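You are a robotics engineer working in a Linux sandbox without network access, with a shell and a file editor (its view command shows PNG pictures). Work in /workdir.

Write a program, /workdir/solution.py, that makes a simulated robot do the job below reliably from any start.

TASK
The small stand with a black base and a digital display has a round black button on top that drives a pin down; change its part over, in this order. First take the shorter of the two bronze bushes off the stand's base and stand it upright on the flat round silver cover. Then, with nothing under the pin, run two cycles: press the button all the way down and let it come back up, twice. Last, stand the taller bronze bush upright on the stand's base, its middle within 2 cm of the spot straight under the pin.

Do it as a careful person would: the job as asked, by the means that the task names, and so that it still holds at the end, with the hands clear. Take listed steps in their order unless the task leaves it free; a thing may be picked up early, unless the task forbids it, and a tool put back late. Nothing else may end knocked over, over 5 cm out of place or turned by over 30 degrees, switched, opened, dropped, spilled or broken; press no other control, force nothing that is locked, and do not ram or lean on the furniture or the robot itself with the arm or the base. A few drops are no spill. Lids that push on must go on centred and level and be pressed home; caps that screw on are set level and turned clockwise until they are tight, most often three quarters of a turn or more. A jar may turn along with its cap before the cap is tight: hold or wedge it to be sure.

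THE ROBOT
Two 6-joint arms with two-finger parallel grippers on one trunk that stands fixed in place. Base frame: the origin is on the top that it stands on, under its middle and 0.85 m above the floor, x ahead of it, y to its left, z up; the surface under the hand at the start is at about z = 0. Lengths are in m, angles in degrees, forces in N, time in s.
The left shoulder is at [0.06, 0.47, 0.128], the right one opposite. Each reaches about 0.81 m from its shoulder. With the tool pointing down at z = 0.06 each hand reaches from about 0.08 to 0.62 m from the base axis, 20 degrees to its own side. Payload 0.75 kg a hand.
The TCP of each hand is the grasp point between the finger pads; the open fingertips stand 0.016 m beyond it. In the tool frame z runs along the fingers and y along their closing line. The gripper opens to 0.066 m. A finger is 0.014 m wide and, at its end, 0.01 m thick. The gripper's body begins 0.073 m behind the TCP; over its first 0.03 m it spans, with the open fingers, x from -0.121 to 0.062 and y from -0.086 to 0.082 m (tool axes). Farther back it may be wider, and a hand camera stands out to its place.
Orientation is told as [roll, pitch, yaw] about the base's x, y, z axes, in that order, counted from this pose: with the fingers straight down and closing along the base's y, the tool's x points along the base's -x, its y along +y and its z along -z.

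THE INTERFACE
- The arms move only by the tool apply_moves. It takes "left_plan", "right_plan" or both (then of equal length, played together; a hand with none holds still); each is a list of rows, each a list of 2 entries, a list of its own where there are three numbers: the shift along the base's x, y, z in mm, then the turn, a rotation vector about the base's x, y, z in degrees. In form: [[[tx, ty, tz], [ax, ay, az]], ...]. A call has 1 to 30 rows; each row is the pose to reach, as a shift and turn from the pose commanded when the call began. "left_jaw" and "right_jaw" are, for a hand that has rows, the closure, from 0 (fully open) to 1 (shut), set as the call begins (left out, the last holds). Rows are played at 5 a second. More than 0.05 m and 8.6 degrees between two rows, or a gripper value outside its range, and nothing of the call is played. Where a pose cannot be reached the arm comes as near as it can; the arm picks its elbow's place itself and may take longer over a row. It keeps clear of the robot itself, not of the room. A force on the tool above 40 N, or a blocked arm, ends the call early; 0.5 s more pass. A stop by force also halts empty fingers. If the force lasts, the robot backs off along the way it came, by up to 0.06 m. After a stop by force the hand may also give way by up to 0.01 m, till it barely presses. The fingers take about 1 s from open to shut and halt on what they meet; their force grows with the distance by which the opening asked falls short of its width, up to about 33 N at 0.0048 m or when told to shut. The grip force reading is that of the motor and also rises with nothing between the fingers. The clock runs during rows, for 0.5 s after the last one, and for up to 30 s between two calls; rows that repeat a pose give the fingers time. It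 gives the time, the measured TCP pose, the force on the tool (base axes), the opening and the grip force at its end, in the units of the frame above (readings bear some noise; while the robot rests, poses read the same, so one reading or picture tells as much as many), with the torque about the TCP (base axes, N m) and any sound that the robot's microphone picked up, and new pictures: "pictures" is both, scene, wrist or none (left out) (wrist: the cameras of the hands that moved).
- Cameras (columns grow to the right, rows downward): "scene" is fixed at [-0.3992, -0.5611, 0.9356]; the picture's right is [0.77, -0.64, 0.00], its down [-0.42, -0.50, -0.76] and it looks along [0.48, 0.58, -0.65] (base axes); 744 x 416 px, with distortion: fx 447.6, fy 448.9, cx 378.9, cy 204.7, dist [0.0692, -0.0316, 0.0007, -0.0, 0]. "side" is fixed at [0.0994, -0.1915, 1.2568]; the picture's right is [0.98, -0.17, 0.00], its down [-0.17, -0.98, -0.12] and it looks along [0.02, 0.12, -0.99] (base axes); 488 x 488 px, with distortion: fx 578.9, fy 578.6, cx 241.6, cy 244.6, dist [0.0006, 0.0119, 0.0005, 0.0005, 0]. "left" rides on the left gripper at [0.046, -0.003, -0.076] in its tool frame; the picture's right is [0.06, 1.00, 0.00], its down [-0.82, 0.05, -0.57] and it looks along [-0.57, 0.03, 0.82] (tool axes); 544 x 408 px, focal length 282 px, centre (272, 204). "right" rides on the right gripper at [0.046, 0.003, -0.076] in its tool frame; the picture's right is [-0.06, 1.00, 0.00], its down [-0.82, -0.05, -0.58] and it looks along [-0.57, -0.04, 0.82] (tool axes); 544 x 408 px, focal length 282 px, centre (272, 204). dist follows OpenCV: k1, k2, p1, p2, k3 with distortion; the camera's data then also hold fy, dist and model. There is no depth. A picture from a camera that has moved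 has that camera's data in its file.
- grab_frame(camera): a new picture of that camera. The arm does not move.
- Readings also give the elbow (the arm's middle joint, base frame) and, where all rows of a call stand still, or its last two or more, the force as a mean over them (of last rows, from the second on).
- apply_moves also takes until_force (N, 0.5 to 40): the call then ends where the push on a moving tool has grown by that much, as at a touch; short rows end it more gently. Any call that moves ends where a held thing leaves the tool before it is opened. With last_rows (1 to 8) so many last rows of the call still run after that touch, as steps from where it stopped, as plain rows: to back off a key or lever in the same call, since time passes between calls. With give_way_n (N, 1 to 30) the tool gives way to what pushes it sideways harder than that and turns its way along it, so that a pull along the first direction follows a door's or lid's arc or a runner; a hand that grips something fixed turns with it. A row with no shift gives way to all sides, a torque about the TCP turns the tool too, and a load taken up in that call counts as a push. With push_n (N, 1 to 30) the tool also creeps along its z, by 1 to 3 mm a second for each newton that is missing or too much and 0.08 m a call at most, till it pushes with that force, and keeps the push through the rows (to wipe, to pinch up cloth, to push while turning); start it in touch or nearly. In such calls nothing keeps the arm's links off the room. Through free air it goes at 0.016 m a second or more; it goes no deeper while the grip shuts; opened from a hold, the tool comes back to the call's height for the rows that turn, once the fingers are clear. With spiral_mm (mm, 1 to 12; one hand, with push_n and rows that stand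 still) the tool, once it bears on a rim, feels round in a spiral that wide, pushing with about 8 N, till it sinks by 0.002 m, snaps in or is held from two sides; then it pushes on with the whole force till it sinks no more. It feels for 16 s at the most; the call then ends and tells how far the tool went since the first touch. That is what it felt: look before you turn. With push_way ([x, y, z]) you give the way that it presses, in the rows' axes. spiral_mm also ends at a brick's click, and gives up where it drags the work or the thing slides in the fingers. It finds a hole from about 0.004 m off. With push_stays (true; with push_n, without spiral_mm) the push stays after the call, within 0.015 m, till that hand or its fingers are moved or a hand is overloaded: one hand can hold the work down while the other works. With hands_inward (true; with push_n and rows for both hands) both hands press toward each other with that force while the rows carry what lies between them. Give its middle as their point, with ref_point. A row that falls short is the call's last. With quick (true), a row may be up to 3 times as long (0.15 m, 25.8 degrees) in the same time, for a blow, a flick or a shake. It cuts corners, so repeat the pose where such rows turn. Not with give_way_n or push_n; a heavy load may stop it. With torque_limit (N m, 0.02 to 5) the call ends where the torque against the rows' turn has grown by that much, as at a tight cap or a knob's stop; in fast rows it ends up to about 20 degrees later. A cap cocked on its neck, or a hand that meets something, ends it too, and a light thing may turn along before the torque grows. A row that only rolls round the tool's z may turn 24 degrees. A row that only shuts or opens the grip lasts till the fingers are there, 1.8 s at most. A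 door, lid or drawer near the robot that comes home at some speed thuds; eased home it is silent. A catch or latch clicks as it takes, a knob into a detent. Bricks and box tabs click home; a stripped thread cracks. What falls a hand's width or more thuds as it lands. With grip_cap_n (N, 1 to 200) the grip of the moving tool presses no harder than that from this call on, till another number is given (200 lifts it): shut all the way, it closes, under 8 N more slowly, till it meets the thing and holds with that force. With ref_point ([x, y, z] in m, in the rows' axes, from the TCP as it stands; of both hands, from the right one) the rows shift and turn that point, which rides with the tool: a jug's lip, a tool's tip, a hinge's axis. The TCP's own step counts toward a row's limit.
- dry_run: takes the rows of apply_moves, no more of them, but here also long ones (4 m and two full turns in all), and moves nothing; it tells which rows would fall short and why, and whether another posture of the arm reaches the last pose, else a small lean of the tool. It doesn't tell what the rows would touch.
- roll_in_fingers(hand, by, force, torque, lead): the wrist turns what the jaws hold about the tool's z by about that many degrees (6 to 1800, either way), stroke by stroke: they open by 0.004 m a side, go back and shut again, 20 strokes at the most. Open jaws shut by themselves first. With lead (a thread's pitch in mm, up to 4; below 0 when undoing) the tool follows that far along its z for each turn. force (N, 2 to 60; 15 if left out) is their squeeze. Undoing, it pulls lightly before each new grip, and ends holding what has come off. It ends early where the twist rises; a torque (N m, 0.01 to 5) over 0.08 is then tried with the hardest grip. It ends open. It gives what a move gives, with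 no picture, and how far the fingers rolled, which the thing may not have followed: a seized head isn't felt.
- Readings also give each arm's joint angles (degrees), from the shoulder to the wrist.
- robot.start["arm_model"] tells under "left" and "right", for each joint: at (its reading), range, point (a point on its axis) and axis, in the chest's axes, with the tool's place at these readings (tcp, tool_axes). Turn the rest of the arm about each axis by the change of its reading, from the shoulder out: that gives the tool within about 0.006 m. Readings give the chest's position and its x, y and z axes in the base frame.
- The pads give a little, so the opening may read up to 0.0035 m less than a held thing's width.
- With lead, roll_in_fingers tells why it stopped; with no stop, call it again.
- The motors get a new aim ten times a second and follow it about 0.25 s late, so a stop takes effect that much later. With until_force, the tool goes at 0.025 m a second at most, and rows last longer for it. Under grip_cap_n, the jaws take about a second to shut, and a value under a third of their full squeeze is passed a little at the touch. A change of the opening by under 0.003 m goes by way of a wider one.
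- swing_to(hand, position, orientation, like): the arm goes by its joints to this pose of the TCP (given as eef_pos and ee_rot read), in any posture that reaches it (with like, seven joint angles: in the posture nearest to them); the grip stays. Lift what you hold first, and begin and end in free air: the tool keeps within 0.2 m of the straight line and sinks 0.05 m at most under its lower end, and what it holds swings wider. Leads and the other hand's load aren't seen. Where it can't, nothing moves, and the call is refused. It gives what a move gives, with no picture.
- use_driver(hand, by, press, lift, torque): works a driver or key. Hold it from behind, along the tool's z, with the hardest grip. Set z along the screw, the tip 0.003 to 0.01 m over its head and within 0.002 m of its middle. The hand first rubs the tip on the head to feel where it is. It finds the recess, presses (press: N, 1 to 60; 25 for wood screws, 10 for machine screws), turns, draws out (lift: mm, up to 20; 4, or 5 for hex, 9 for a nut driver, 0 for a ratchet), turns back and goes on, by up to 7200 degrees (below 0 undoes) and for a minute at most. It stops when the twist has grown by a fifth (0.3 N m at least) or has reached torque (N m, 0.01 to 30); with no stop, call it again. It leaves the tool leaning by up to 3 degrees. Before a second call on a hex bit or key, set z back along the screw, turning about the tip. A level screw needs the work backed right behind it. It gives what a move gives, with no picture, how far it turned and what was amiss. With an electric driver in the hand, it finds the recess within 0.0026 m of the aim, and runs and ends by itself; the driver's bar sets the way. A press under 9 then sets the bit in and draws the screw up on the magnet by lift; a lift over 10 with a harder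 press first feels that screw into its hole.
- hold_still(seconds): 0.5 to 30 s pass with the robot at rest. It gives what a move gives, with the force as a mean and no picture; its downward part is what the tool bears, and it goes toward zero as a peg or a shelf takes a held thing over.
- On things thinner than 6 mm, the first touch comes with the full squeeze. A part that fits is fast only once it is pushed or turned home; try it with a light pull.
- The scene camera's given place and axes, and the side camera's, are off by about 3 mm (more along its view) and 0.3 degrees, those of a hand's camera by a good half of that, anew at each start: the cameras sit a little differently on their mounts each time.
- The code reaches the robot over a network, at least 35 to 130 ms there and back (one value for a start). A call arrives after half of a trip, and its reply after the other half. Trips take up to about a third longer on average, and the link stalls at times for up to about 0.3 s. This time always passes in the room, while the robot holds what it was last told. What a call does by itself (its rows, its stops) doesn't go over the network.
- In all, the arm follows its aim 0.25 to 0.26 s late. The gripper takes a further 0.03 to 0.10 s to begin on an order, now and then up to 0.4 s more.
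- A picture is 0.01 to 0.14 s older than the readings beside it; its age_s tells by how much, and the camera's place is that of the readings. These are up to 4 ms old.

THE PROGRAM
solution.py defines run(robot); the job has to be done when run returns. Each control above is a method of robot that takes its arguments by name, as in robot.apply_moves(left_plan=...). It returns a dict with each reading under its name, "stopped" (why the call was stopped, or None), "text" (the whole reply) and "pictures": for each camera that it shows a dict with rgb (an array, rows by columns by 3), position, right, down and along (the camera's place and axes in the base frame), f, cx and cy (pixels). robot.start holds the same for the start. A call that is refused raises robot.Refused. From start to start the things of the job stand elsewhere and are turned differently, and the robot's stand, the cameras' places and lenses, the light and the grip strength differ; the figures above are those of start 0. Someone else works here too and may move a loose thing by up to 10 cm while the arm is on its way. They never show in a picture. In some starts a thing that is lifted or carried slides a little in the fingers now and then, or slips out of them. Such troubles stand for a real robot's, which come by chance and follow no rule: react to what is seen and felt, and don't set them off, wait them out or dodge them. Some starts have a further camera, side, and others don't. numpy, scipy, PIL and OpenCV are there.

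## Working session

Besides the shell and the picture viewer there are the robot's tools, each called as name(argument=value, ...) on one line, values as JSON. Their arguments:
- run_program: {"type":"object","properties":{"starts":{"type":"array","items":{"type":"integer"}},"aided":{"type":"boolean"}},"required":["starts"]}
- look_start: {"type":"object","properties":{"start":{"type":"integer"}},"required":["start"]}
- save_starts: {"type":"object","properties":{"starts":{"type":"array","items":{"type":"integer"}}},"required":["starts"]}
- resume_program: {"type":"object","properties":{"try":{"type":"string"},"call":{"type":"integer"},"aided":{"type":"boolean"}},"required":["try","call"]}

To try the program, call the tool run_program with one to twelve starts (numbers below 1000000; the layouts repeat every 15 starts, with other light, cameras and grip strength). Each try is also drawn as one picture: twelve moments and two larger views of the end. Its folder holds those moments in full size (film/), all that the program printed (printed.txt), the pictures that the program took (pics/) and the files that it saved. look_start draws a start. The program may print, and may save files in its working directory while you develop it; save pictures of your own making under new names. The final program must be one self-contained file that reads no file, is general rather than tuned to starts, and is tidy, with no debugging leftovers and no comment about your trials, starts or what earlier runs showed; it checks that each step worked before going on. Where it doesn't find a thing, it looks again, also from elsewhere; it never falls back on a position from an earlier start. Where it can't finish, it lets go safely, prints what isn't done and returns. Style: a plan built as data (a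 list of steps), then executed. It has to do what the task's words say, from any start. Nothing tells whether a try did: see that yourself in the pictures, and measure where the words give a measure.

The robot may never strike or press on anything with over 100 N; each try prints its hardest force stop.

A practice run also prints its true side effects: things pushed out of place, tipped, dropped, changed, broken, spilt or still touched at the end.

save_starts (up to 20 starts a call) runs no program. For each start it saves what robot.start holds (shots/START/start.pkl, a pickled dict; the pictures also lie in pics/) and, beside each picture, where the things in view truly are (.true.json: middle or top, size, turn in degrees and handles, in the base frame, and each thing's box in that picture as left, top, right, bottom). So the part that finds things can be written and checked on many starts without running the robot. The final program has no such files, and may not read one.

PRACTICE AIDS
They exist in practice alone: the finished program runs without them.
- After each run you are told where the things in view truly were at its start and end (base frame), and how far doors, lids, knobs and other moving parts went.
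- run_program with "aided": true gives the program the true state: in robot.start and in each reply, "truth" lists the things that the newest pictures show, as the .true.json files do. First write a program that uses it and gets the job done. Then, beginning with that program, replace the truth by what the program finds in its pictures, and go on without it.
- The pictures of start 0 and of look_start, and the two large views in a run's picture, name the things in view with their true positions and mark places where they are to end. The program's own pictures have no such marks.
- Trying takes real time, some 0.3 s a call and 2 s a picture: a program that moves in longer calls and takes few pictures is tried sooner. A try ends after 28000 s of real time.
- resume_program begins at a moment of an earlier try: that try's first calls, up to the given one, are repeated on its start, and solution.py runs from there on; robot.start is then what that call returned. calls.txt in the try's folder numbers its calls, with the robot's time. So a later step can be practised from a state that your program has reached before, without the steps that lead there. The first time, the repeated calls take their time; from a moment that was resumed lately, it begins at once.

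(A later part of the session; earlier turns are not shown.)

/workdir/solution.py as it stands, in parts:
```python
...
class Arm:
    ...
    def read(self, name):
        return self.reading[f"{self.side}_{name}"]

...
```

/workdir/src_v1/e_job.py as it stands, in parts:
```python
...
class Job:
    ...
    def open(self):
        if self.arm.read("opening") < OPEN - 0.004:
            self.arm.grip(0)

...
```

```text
truly, parts that move: gauge plunger slides from 0 (shut) to 70 (open) mm: -0 at the start, -0 to 70 on the way, -0 at the end; twenty-ninth bench conveyor roller turns from 0 (shut) to 360 (open) degrees: -0 at the start, -0 to -0 on the way, -0 at the end; thirtieth bench conveyor roller turns from 0 (shut) to 360 (open) degrees: -0 at the start, -0 to -0 on the way, -0 at the end; twenty-eighth bench conveyor roller turns from 0 (shut) to 360 (open) degrees: 0 at the start, 0 to 0 on the way, 0 at the end; thirty-first bench conveyor roller turns from 0 (shut) to 360 (open) degrees: -0 at the start, -0 to -0 on the way, -0 at the end; twenty-seventh bench conveyor roller turns from 0 (shut) to 360 (open) degrees: 0 at the start, 0 to 0 on the way, 0 at the end; thirty-second bench conveyor roller turns from 0 (shut) to 360 (open) degrees: -0 at the start, -0 to -0 on the way, -0 at the end; twenty-sixth bench conveyor roller turns from 0 (shut) to 360 (open) degrees: 0 at the start, 0 to 0 on the way, 0 at the end
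Trouble: the right hand was stopped in row 18 (right hand): the held thing left the tool; the commanded pose is now the measured one
Trouble: the shorter bush lies otherwise than planned
Done: stand the shorter bush on the cover
Done: run the first cycle
Done: run the second cycle
Done: stand the taller bush under the pin
Done: clear the hands and check both bushes

start 431: the program ran to its end; ended at 213 s after 135 calls; force stops 0; side effects: none; picture: runs/036_start431/film.png
truly, at the start (base frame, m): bronze bush middle [0.33, -0.073, 0.061], turned -90.0 degrees; bearing cover middle [0.066, -0.289, 0.006], turned 172.0 degrees; gauge plunger middle [0.333, -0.073, 0.203], slid to -0.0 (shut 0.0, open 0.07); bronze bush middle [0.156, -0.005, 0.025], turned 106.0 degrees; gauge table top [0.333, -0.073, 0.045], turned 180.0 degrees; metal ring middle [0.39, 0.325, 0.135], turned -100.0 degrees; metal ring middle [0.39, 0.65, 0.135], turned -86.0 degrees; twenty-eighth bench conveyor roller middle [0.39, 0.47, 0.044], turned to 0.0 degrees (shut 0.0, open 360.0); twenty-seventh bench conveyor roller middle [0.39, 0.515, 0.044], turned to 0.0 degrees (shut 0.0, open 360.0); twenty-ninth bench conveyor roller middle [0.39, 0.424, 0.044], turned to -0.0 degrees (shut 0.0, open 360.0); bench scale middle [0.372, -0.468, 0.03], turned -90.0 degrees; twenty-sixth bench conveyor roller middle [0.39, 0.561, 0.044], turned to 0.0 degrees (shut 0.0, open 360.0); tare button middle [0.207, -0.543, 0.042], slid to -0.0 (shut 0.0, open 0.002); thirtieth bench conveyor roller middle [0.39, 0.378, 0.044], turned to -0.0 degrees (shut 0.0, open 360.0); twenty-fifth bench conveyor roller middle [0.39, 0.607, 0.044], turned to 0.0 degrees (shut 0.0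, open 360.0); thirty-first bench conveyor roller middle [0.39, 0.332, 0.044], turned to -0.0 degrees (shut 0.0, open 360.0)
truly, at the end (base frame, m): bronze bush middle [0.063, -0.289, 0.028], turned -90.0 degrees; bearing cover middle [0.066, -0.289, 0.006], turned 172.0 degrees; gauge plunger middle [0.333, -0.073, 0.203], slid to -0.0 (shut 0.0, open 0.07); bronze bush middle [0.337, -0.07, 0.07], turned 16.0 degrees; gauge table top [0.333, -0.073, 0.045], turned 180.0 degrees; metal ring middle [0.39, 0.325, 0.135], turned -100.0 degrees; metal ring middle [0.39, 0.65, 0.135], turned -86.0 degrees; twenty-eighth bench conveyor roller middle [0.39, 0.47, 0.044], turned to 0.0 degrees (shut 0.0, open 360.0); twenty-seventh bench conveyor roller middle [0.39, 0.515, 0.044], turned to 0.0 degrees (shut 0.0, open 360.0); twenty-ninth bench conveyor roller middle [0.39, 0.424, 0.044], turned to -0.0 degrees (shut 0.0, open 360.0); twenty-sixth bench conveyor roller middle [0.39, 0.561, 0.044], turned to 0.0 degrees (shut 0.0, open 360.0); thirtieth bench conveyor roller middle [0.39, 0.378, 0.044], turned to -0.0 degrees (shut 0.0, open 360.0); twenty-fifth bench conveyor roller middle [0.39, 0.607, 0.044], turned to 0.0 degrees (shut 0.0, open 360.0); thirty-first bench conveyor roller middle [0.39, 0.332, 0.044], turned to -0.0 degrees (shut 0.0, open 360.0); twenty-fourth bench conveyor roller middle [0.39, 0.653, 0.044], turned to 0.0 degrees (shut 0.0, open 360.0); thirty-second bench conveyor roller middle [0.39, 0.287, 0.044], turned to -0.0 degrees (shut 0.0, open 360.0)
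truly, parts that move: gauge plunger slides from 0 (shut) to 70 (open) mm: -0 at the start, -0 to 70 on the way, -0 at the end; twenty-eighth bench conveyor roller turns from 0 (shut) to 360 (open) degrees: 0 at the start, 0 to 0 on the way, 0 at the end; twenty-seventh bench conveyor roller turns from 0 (shut) to 360 (open) degrees: 0 at the start, 0 to 0 on the way, 0 at the end; twenty-ninth bench conveyor roller turns from 0 (shut) to 360 (open) degrees: -0 at the start, -0 to -0 on the way, -0 at the end; twenty-sixth bench conveyor roller turns from 0 (shut) to 360 (open) degrees: 0 at the start, 0 to 0 on the way, 0 at the end; tare button slides from 0 (shut) to 2 (open) mm: -0 at the start, -0 to -0 on the way, -0 at the end; thirtieth bench conveyor roller turns from 0 (shut) to 360 (open) degrees: -0 at the start, -0 to -0 on the way, -0 at the end; twenty-fifth bench conveyor roller turns from 0 (shut) to 360 (open) degrees: 0 at the start, 0 to 0 on the way, 0 at the end
Done: stand the shorter bush on the cover
Done: run the first cycle
Done: run the second cycle
Done: stand the taller bush under the pin
Done: clear the hands and check both bushes
```

```bash
cd /workdir && md5sum solution.py && wc -l solution.py && ls runs | tail -20 && ls runs/036_start422 && python3 -c "import ast;ast.parse(open('solution.py').read());print('ok')"
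```

```text
e85579d0ee5f39e8e8b01a1a29b8453e  solution.py
1597 solution.py
031_start211
032_start202
032_start211
032_start214
032_start313
033_start214
034_start211
035_start214
036_start420
036_start421
036_start422
036_start423
036_start424
036_start425
036_start426
036_start427
036_start428
036_start429
036_start430
036_start431
calls.txt
film
film.png
pics
printed.txt
solution.py
ok
```

View /workdir/runs/036_start422/film.png

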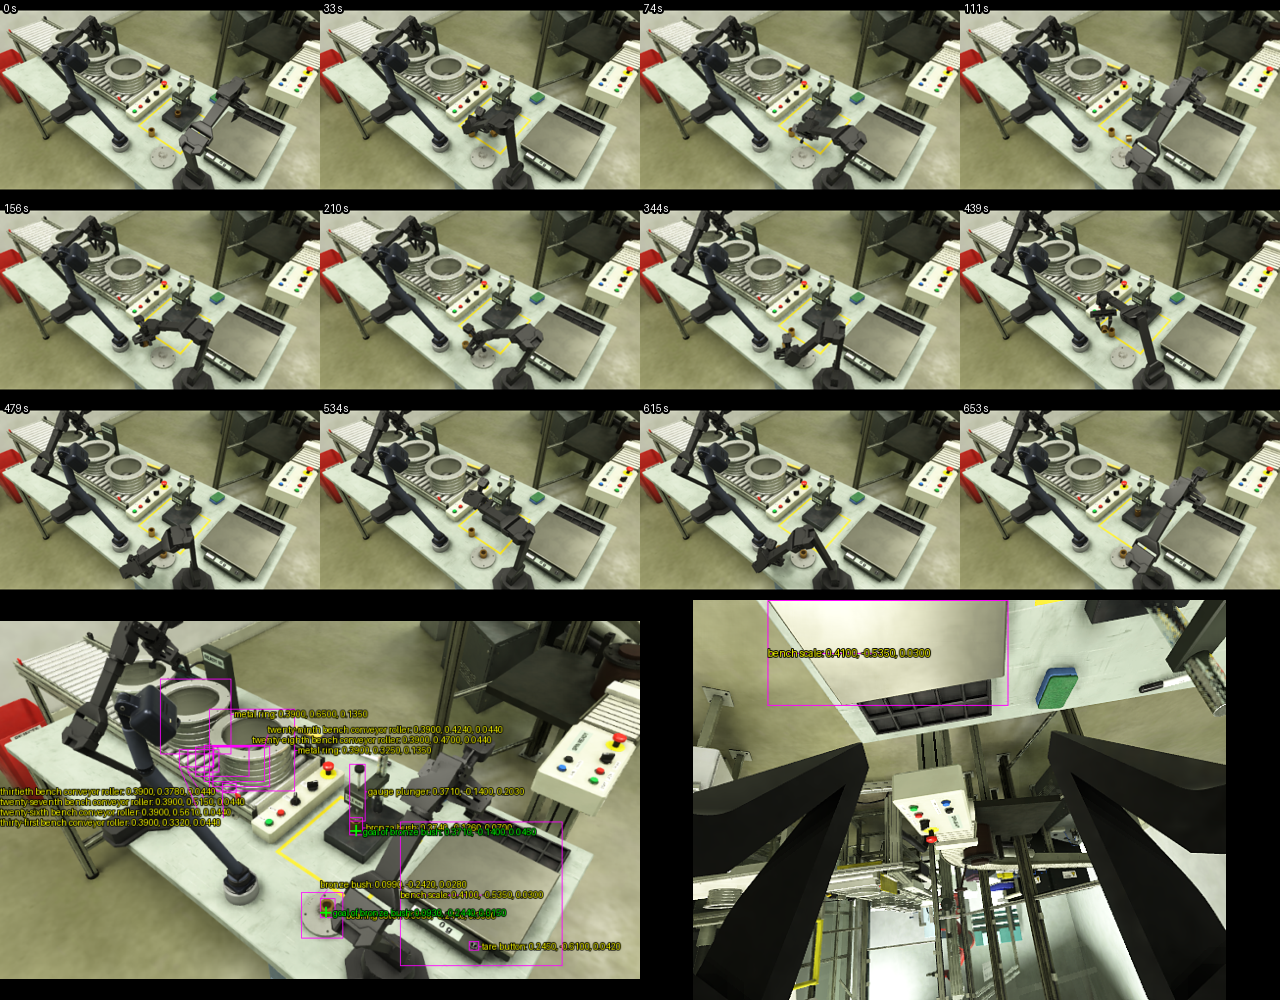

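View /workdir/runs/036_start430/film.png

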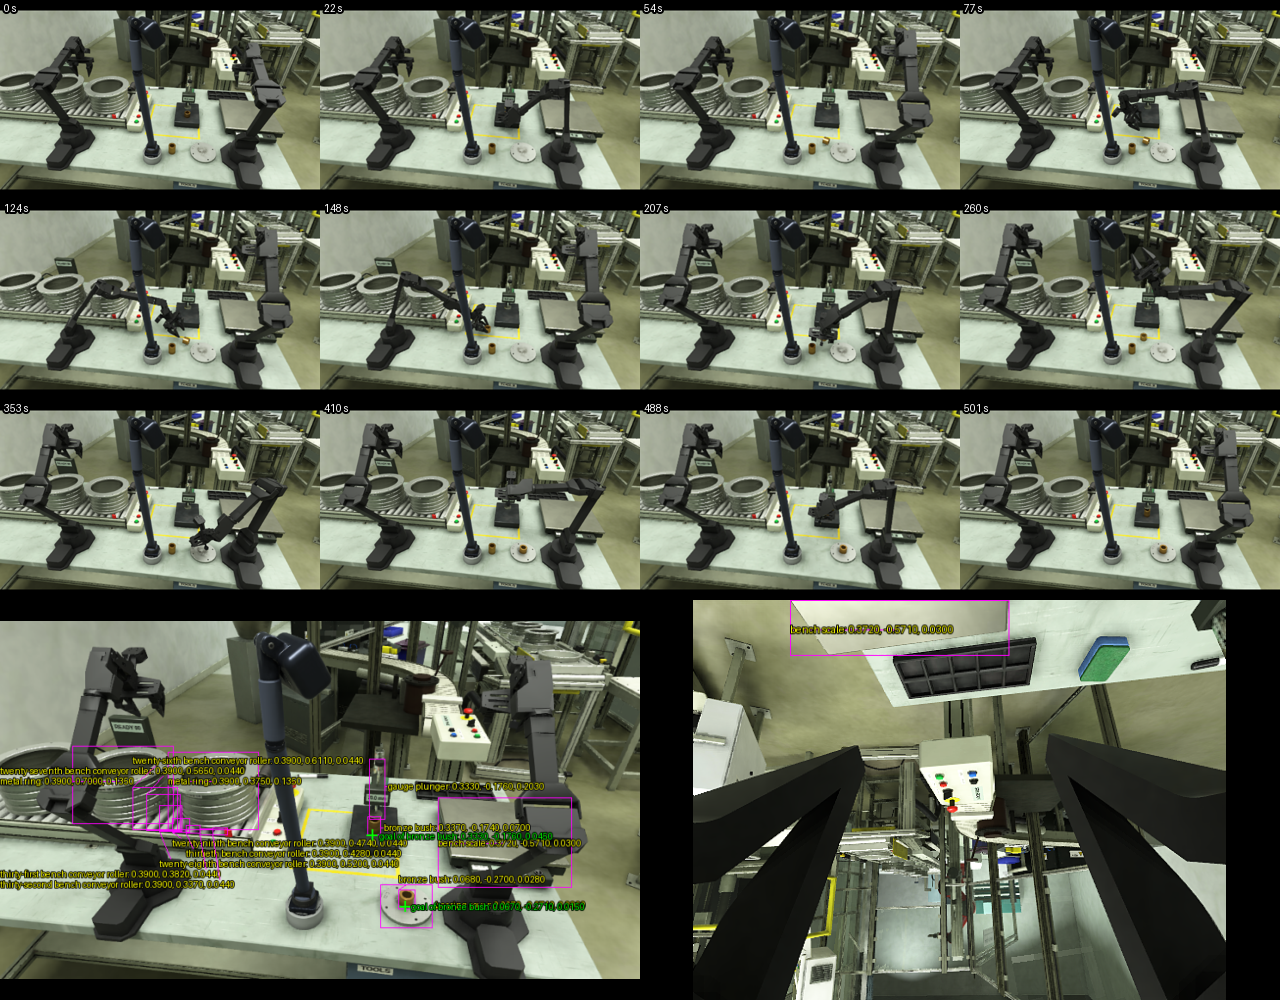

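```bash
cd /workdir && for d in runs/036_start*; do echo "== $d $(md5sum < $d/solution.py | cut -c1-8)"; cat $d/printed.txt | cut -c1-200 | head -30; done; grep -nE "open\(|pickle|truth|imwrite|imread|np\.load|np\.save" solution.py
```

```text
== runs/036_start420 e85579d0
Done: stand the shorter bush on the cover
Done: run the first cycle
Done: run the second cycle
Done: stand the taller bush under the pin
Done: clear the hands and check both bushes
== runs/036_start421 e85579d0
Trouble: the shorter bush lies otherwise than planned
Done: stand the shorter bush on the cover
Done: run the first cycle
Done: run the second cycle
Done: stand the taller bush under the pin
Done: clear the hands and check both bushes
== runs/036_start422 e85579d0
Trouble: the right hand was stopped in row 1 (right hand): the held thing left the tool; the commanded pose is now the measured one
Done: stand the shorter bush on the cover
Done: run the first cycle
Done: run the second cycle
Trouble: the right hand was stopped in row 11 (right hand): the held thing left the tool; the commanded pose is now the measured one
Done: stand the taller bush under the pin
Done: clear the hands and check both bushes
== runs/036_start423 e85579d0
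Done: stand the shorter bush on the cover
Done: run the first cycle
Done: run the second cycle
Done: stand the taller bush under the pin
Done: clear the hands and check both bushes
== runs/036_start424 e85579d0
Done: stand the shorter bush on the cover
Done: run the first cycle
Done: run the second cycle
Done: stand the taller bush under the pin
Done: clear the hands and check both bushes
== runs/036_start425 e85579d0
Done: stand the shorter bush on the cover
Done: run the first cycle
Done: run the second cycle
Done: stand the taller bush under the pin
Done: clear the hands and check both bushes
== runs/036_start426 e85579d0
Done: stand the shorter bush on the cover
Done: run the first cycle
Done: run the second cycle
Done: stand the taller bush under the pin
Done: clear the hands and check both bushes
== runs/036_start427 e85579d0
Done: stand the shorter bush on the cover
Done: run the first cycle
Done: run the second cycle
Done: stand the taller bush under the pin
Done: clear the hands and check both bushes
== runs/036_start428 e85579d0
Done: stand the shorter bush on the cover
Done: run the first cycle
Done: run the second cycle
Trouble: the taller bush lies otherwise than planned
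Trouble: the taller bush lies otherwise than planned
Done: stand the taller bush under the pin
Done: clear the hands and check both bushes
== runs/036_start429 e85579d0
Done: stand the shorter bush on the cover
Done: run the first cycle
Done: run the second cycle
Done: stand the taller bush under the pin
Done: clear the hands and check both bushes
== runs/036_start430 e85579d0
Trouble: the right hand was stopped in row 18 (right hand): the held thing left the tool; the commanded pose is now the measured one
Trouble: the shorter bush lies otherwise than planned
Done: stand the shorter bush on the cover
Done: run the first cycle
Done: run the second cycle
Done: stand the taller bush under the pin
Done: clear the hands and check both bushes
== runs/036_start431 e85579d0
Done: stand the shorter bush on the cover
Done: run the first cycle
Done: run the second cycle
Done: stand the taller bush under the pin
Done: clear the hands and check both bushes
```

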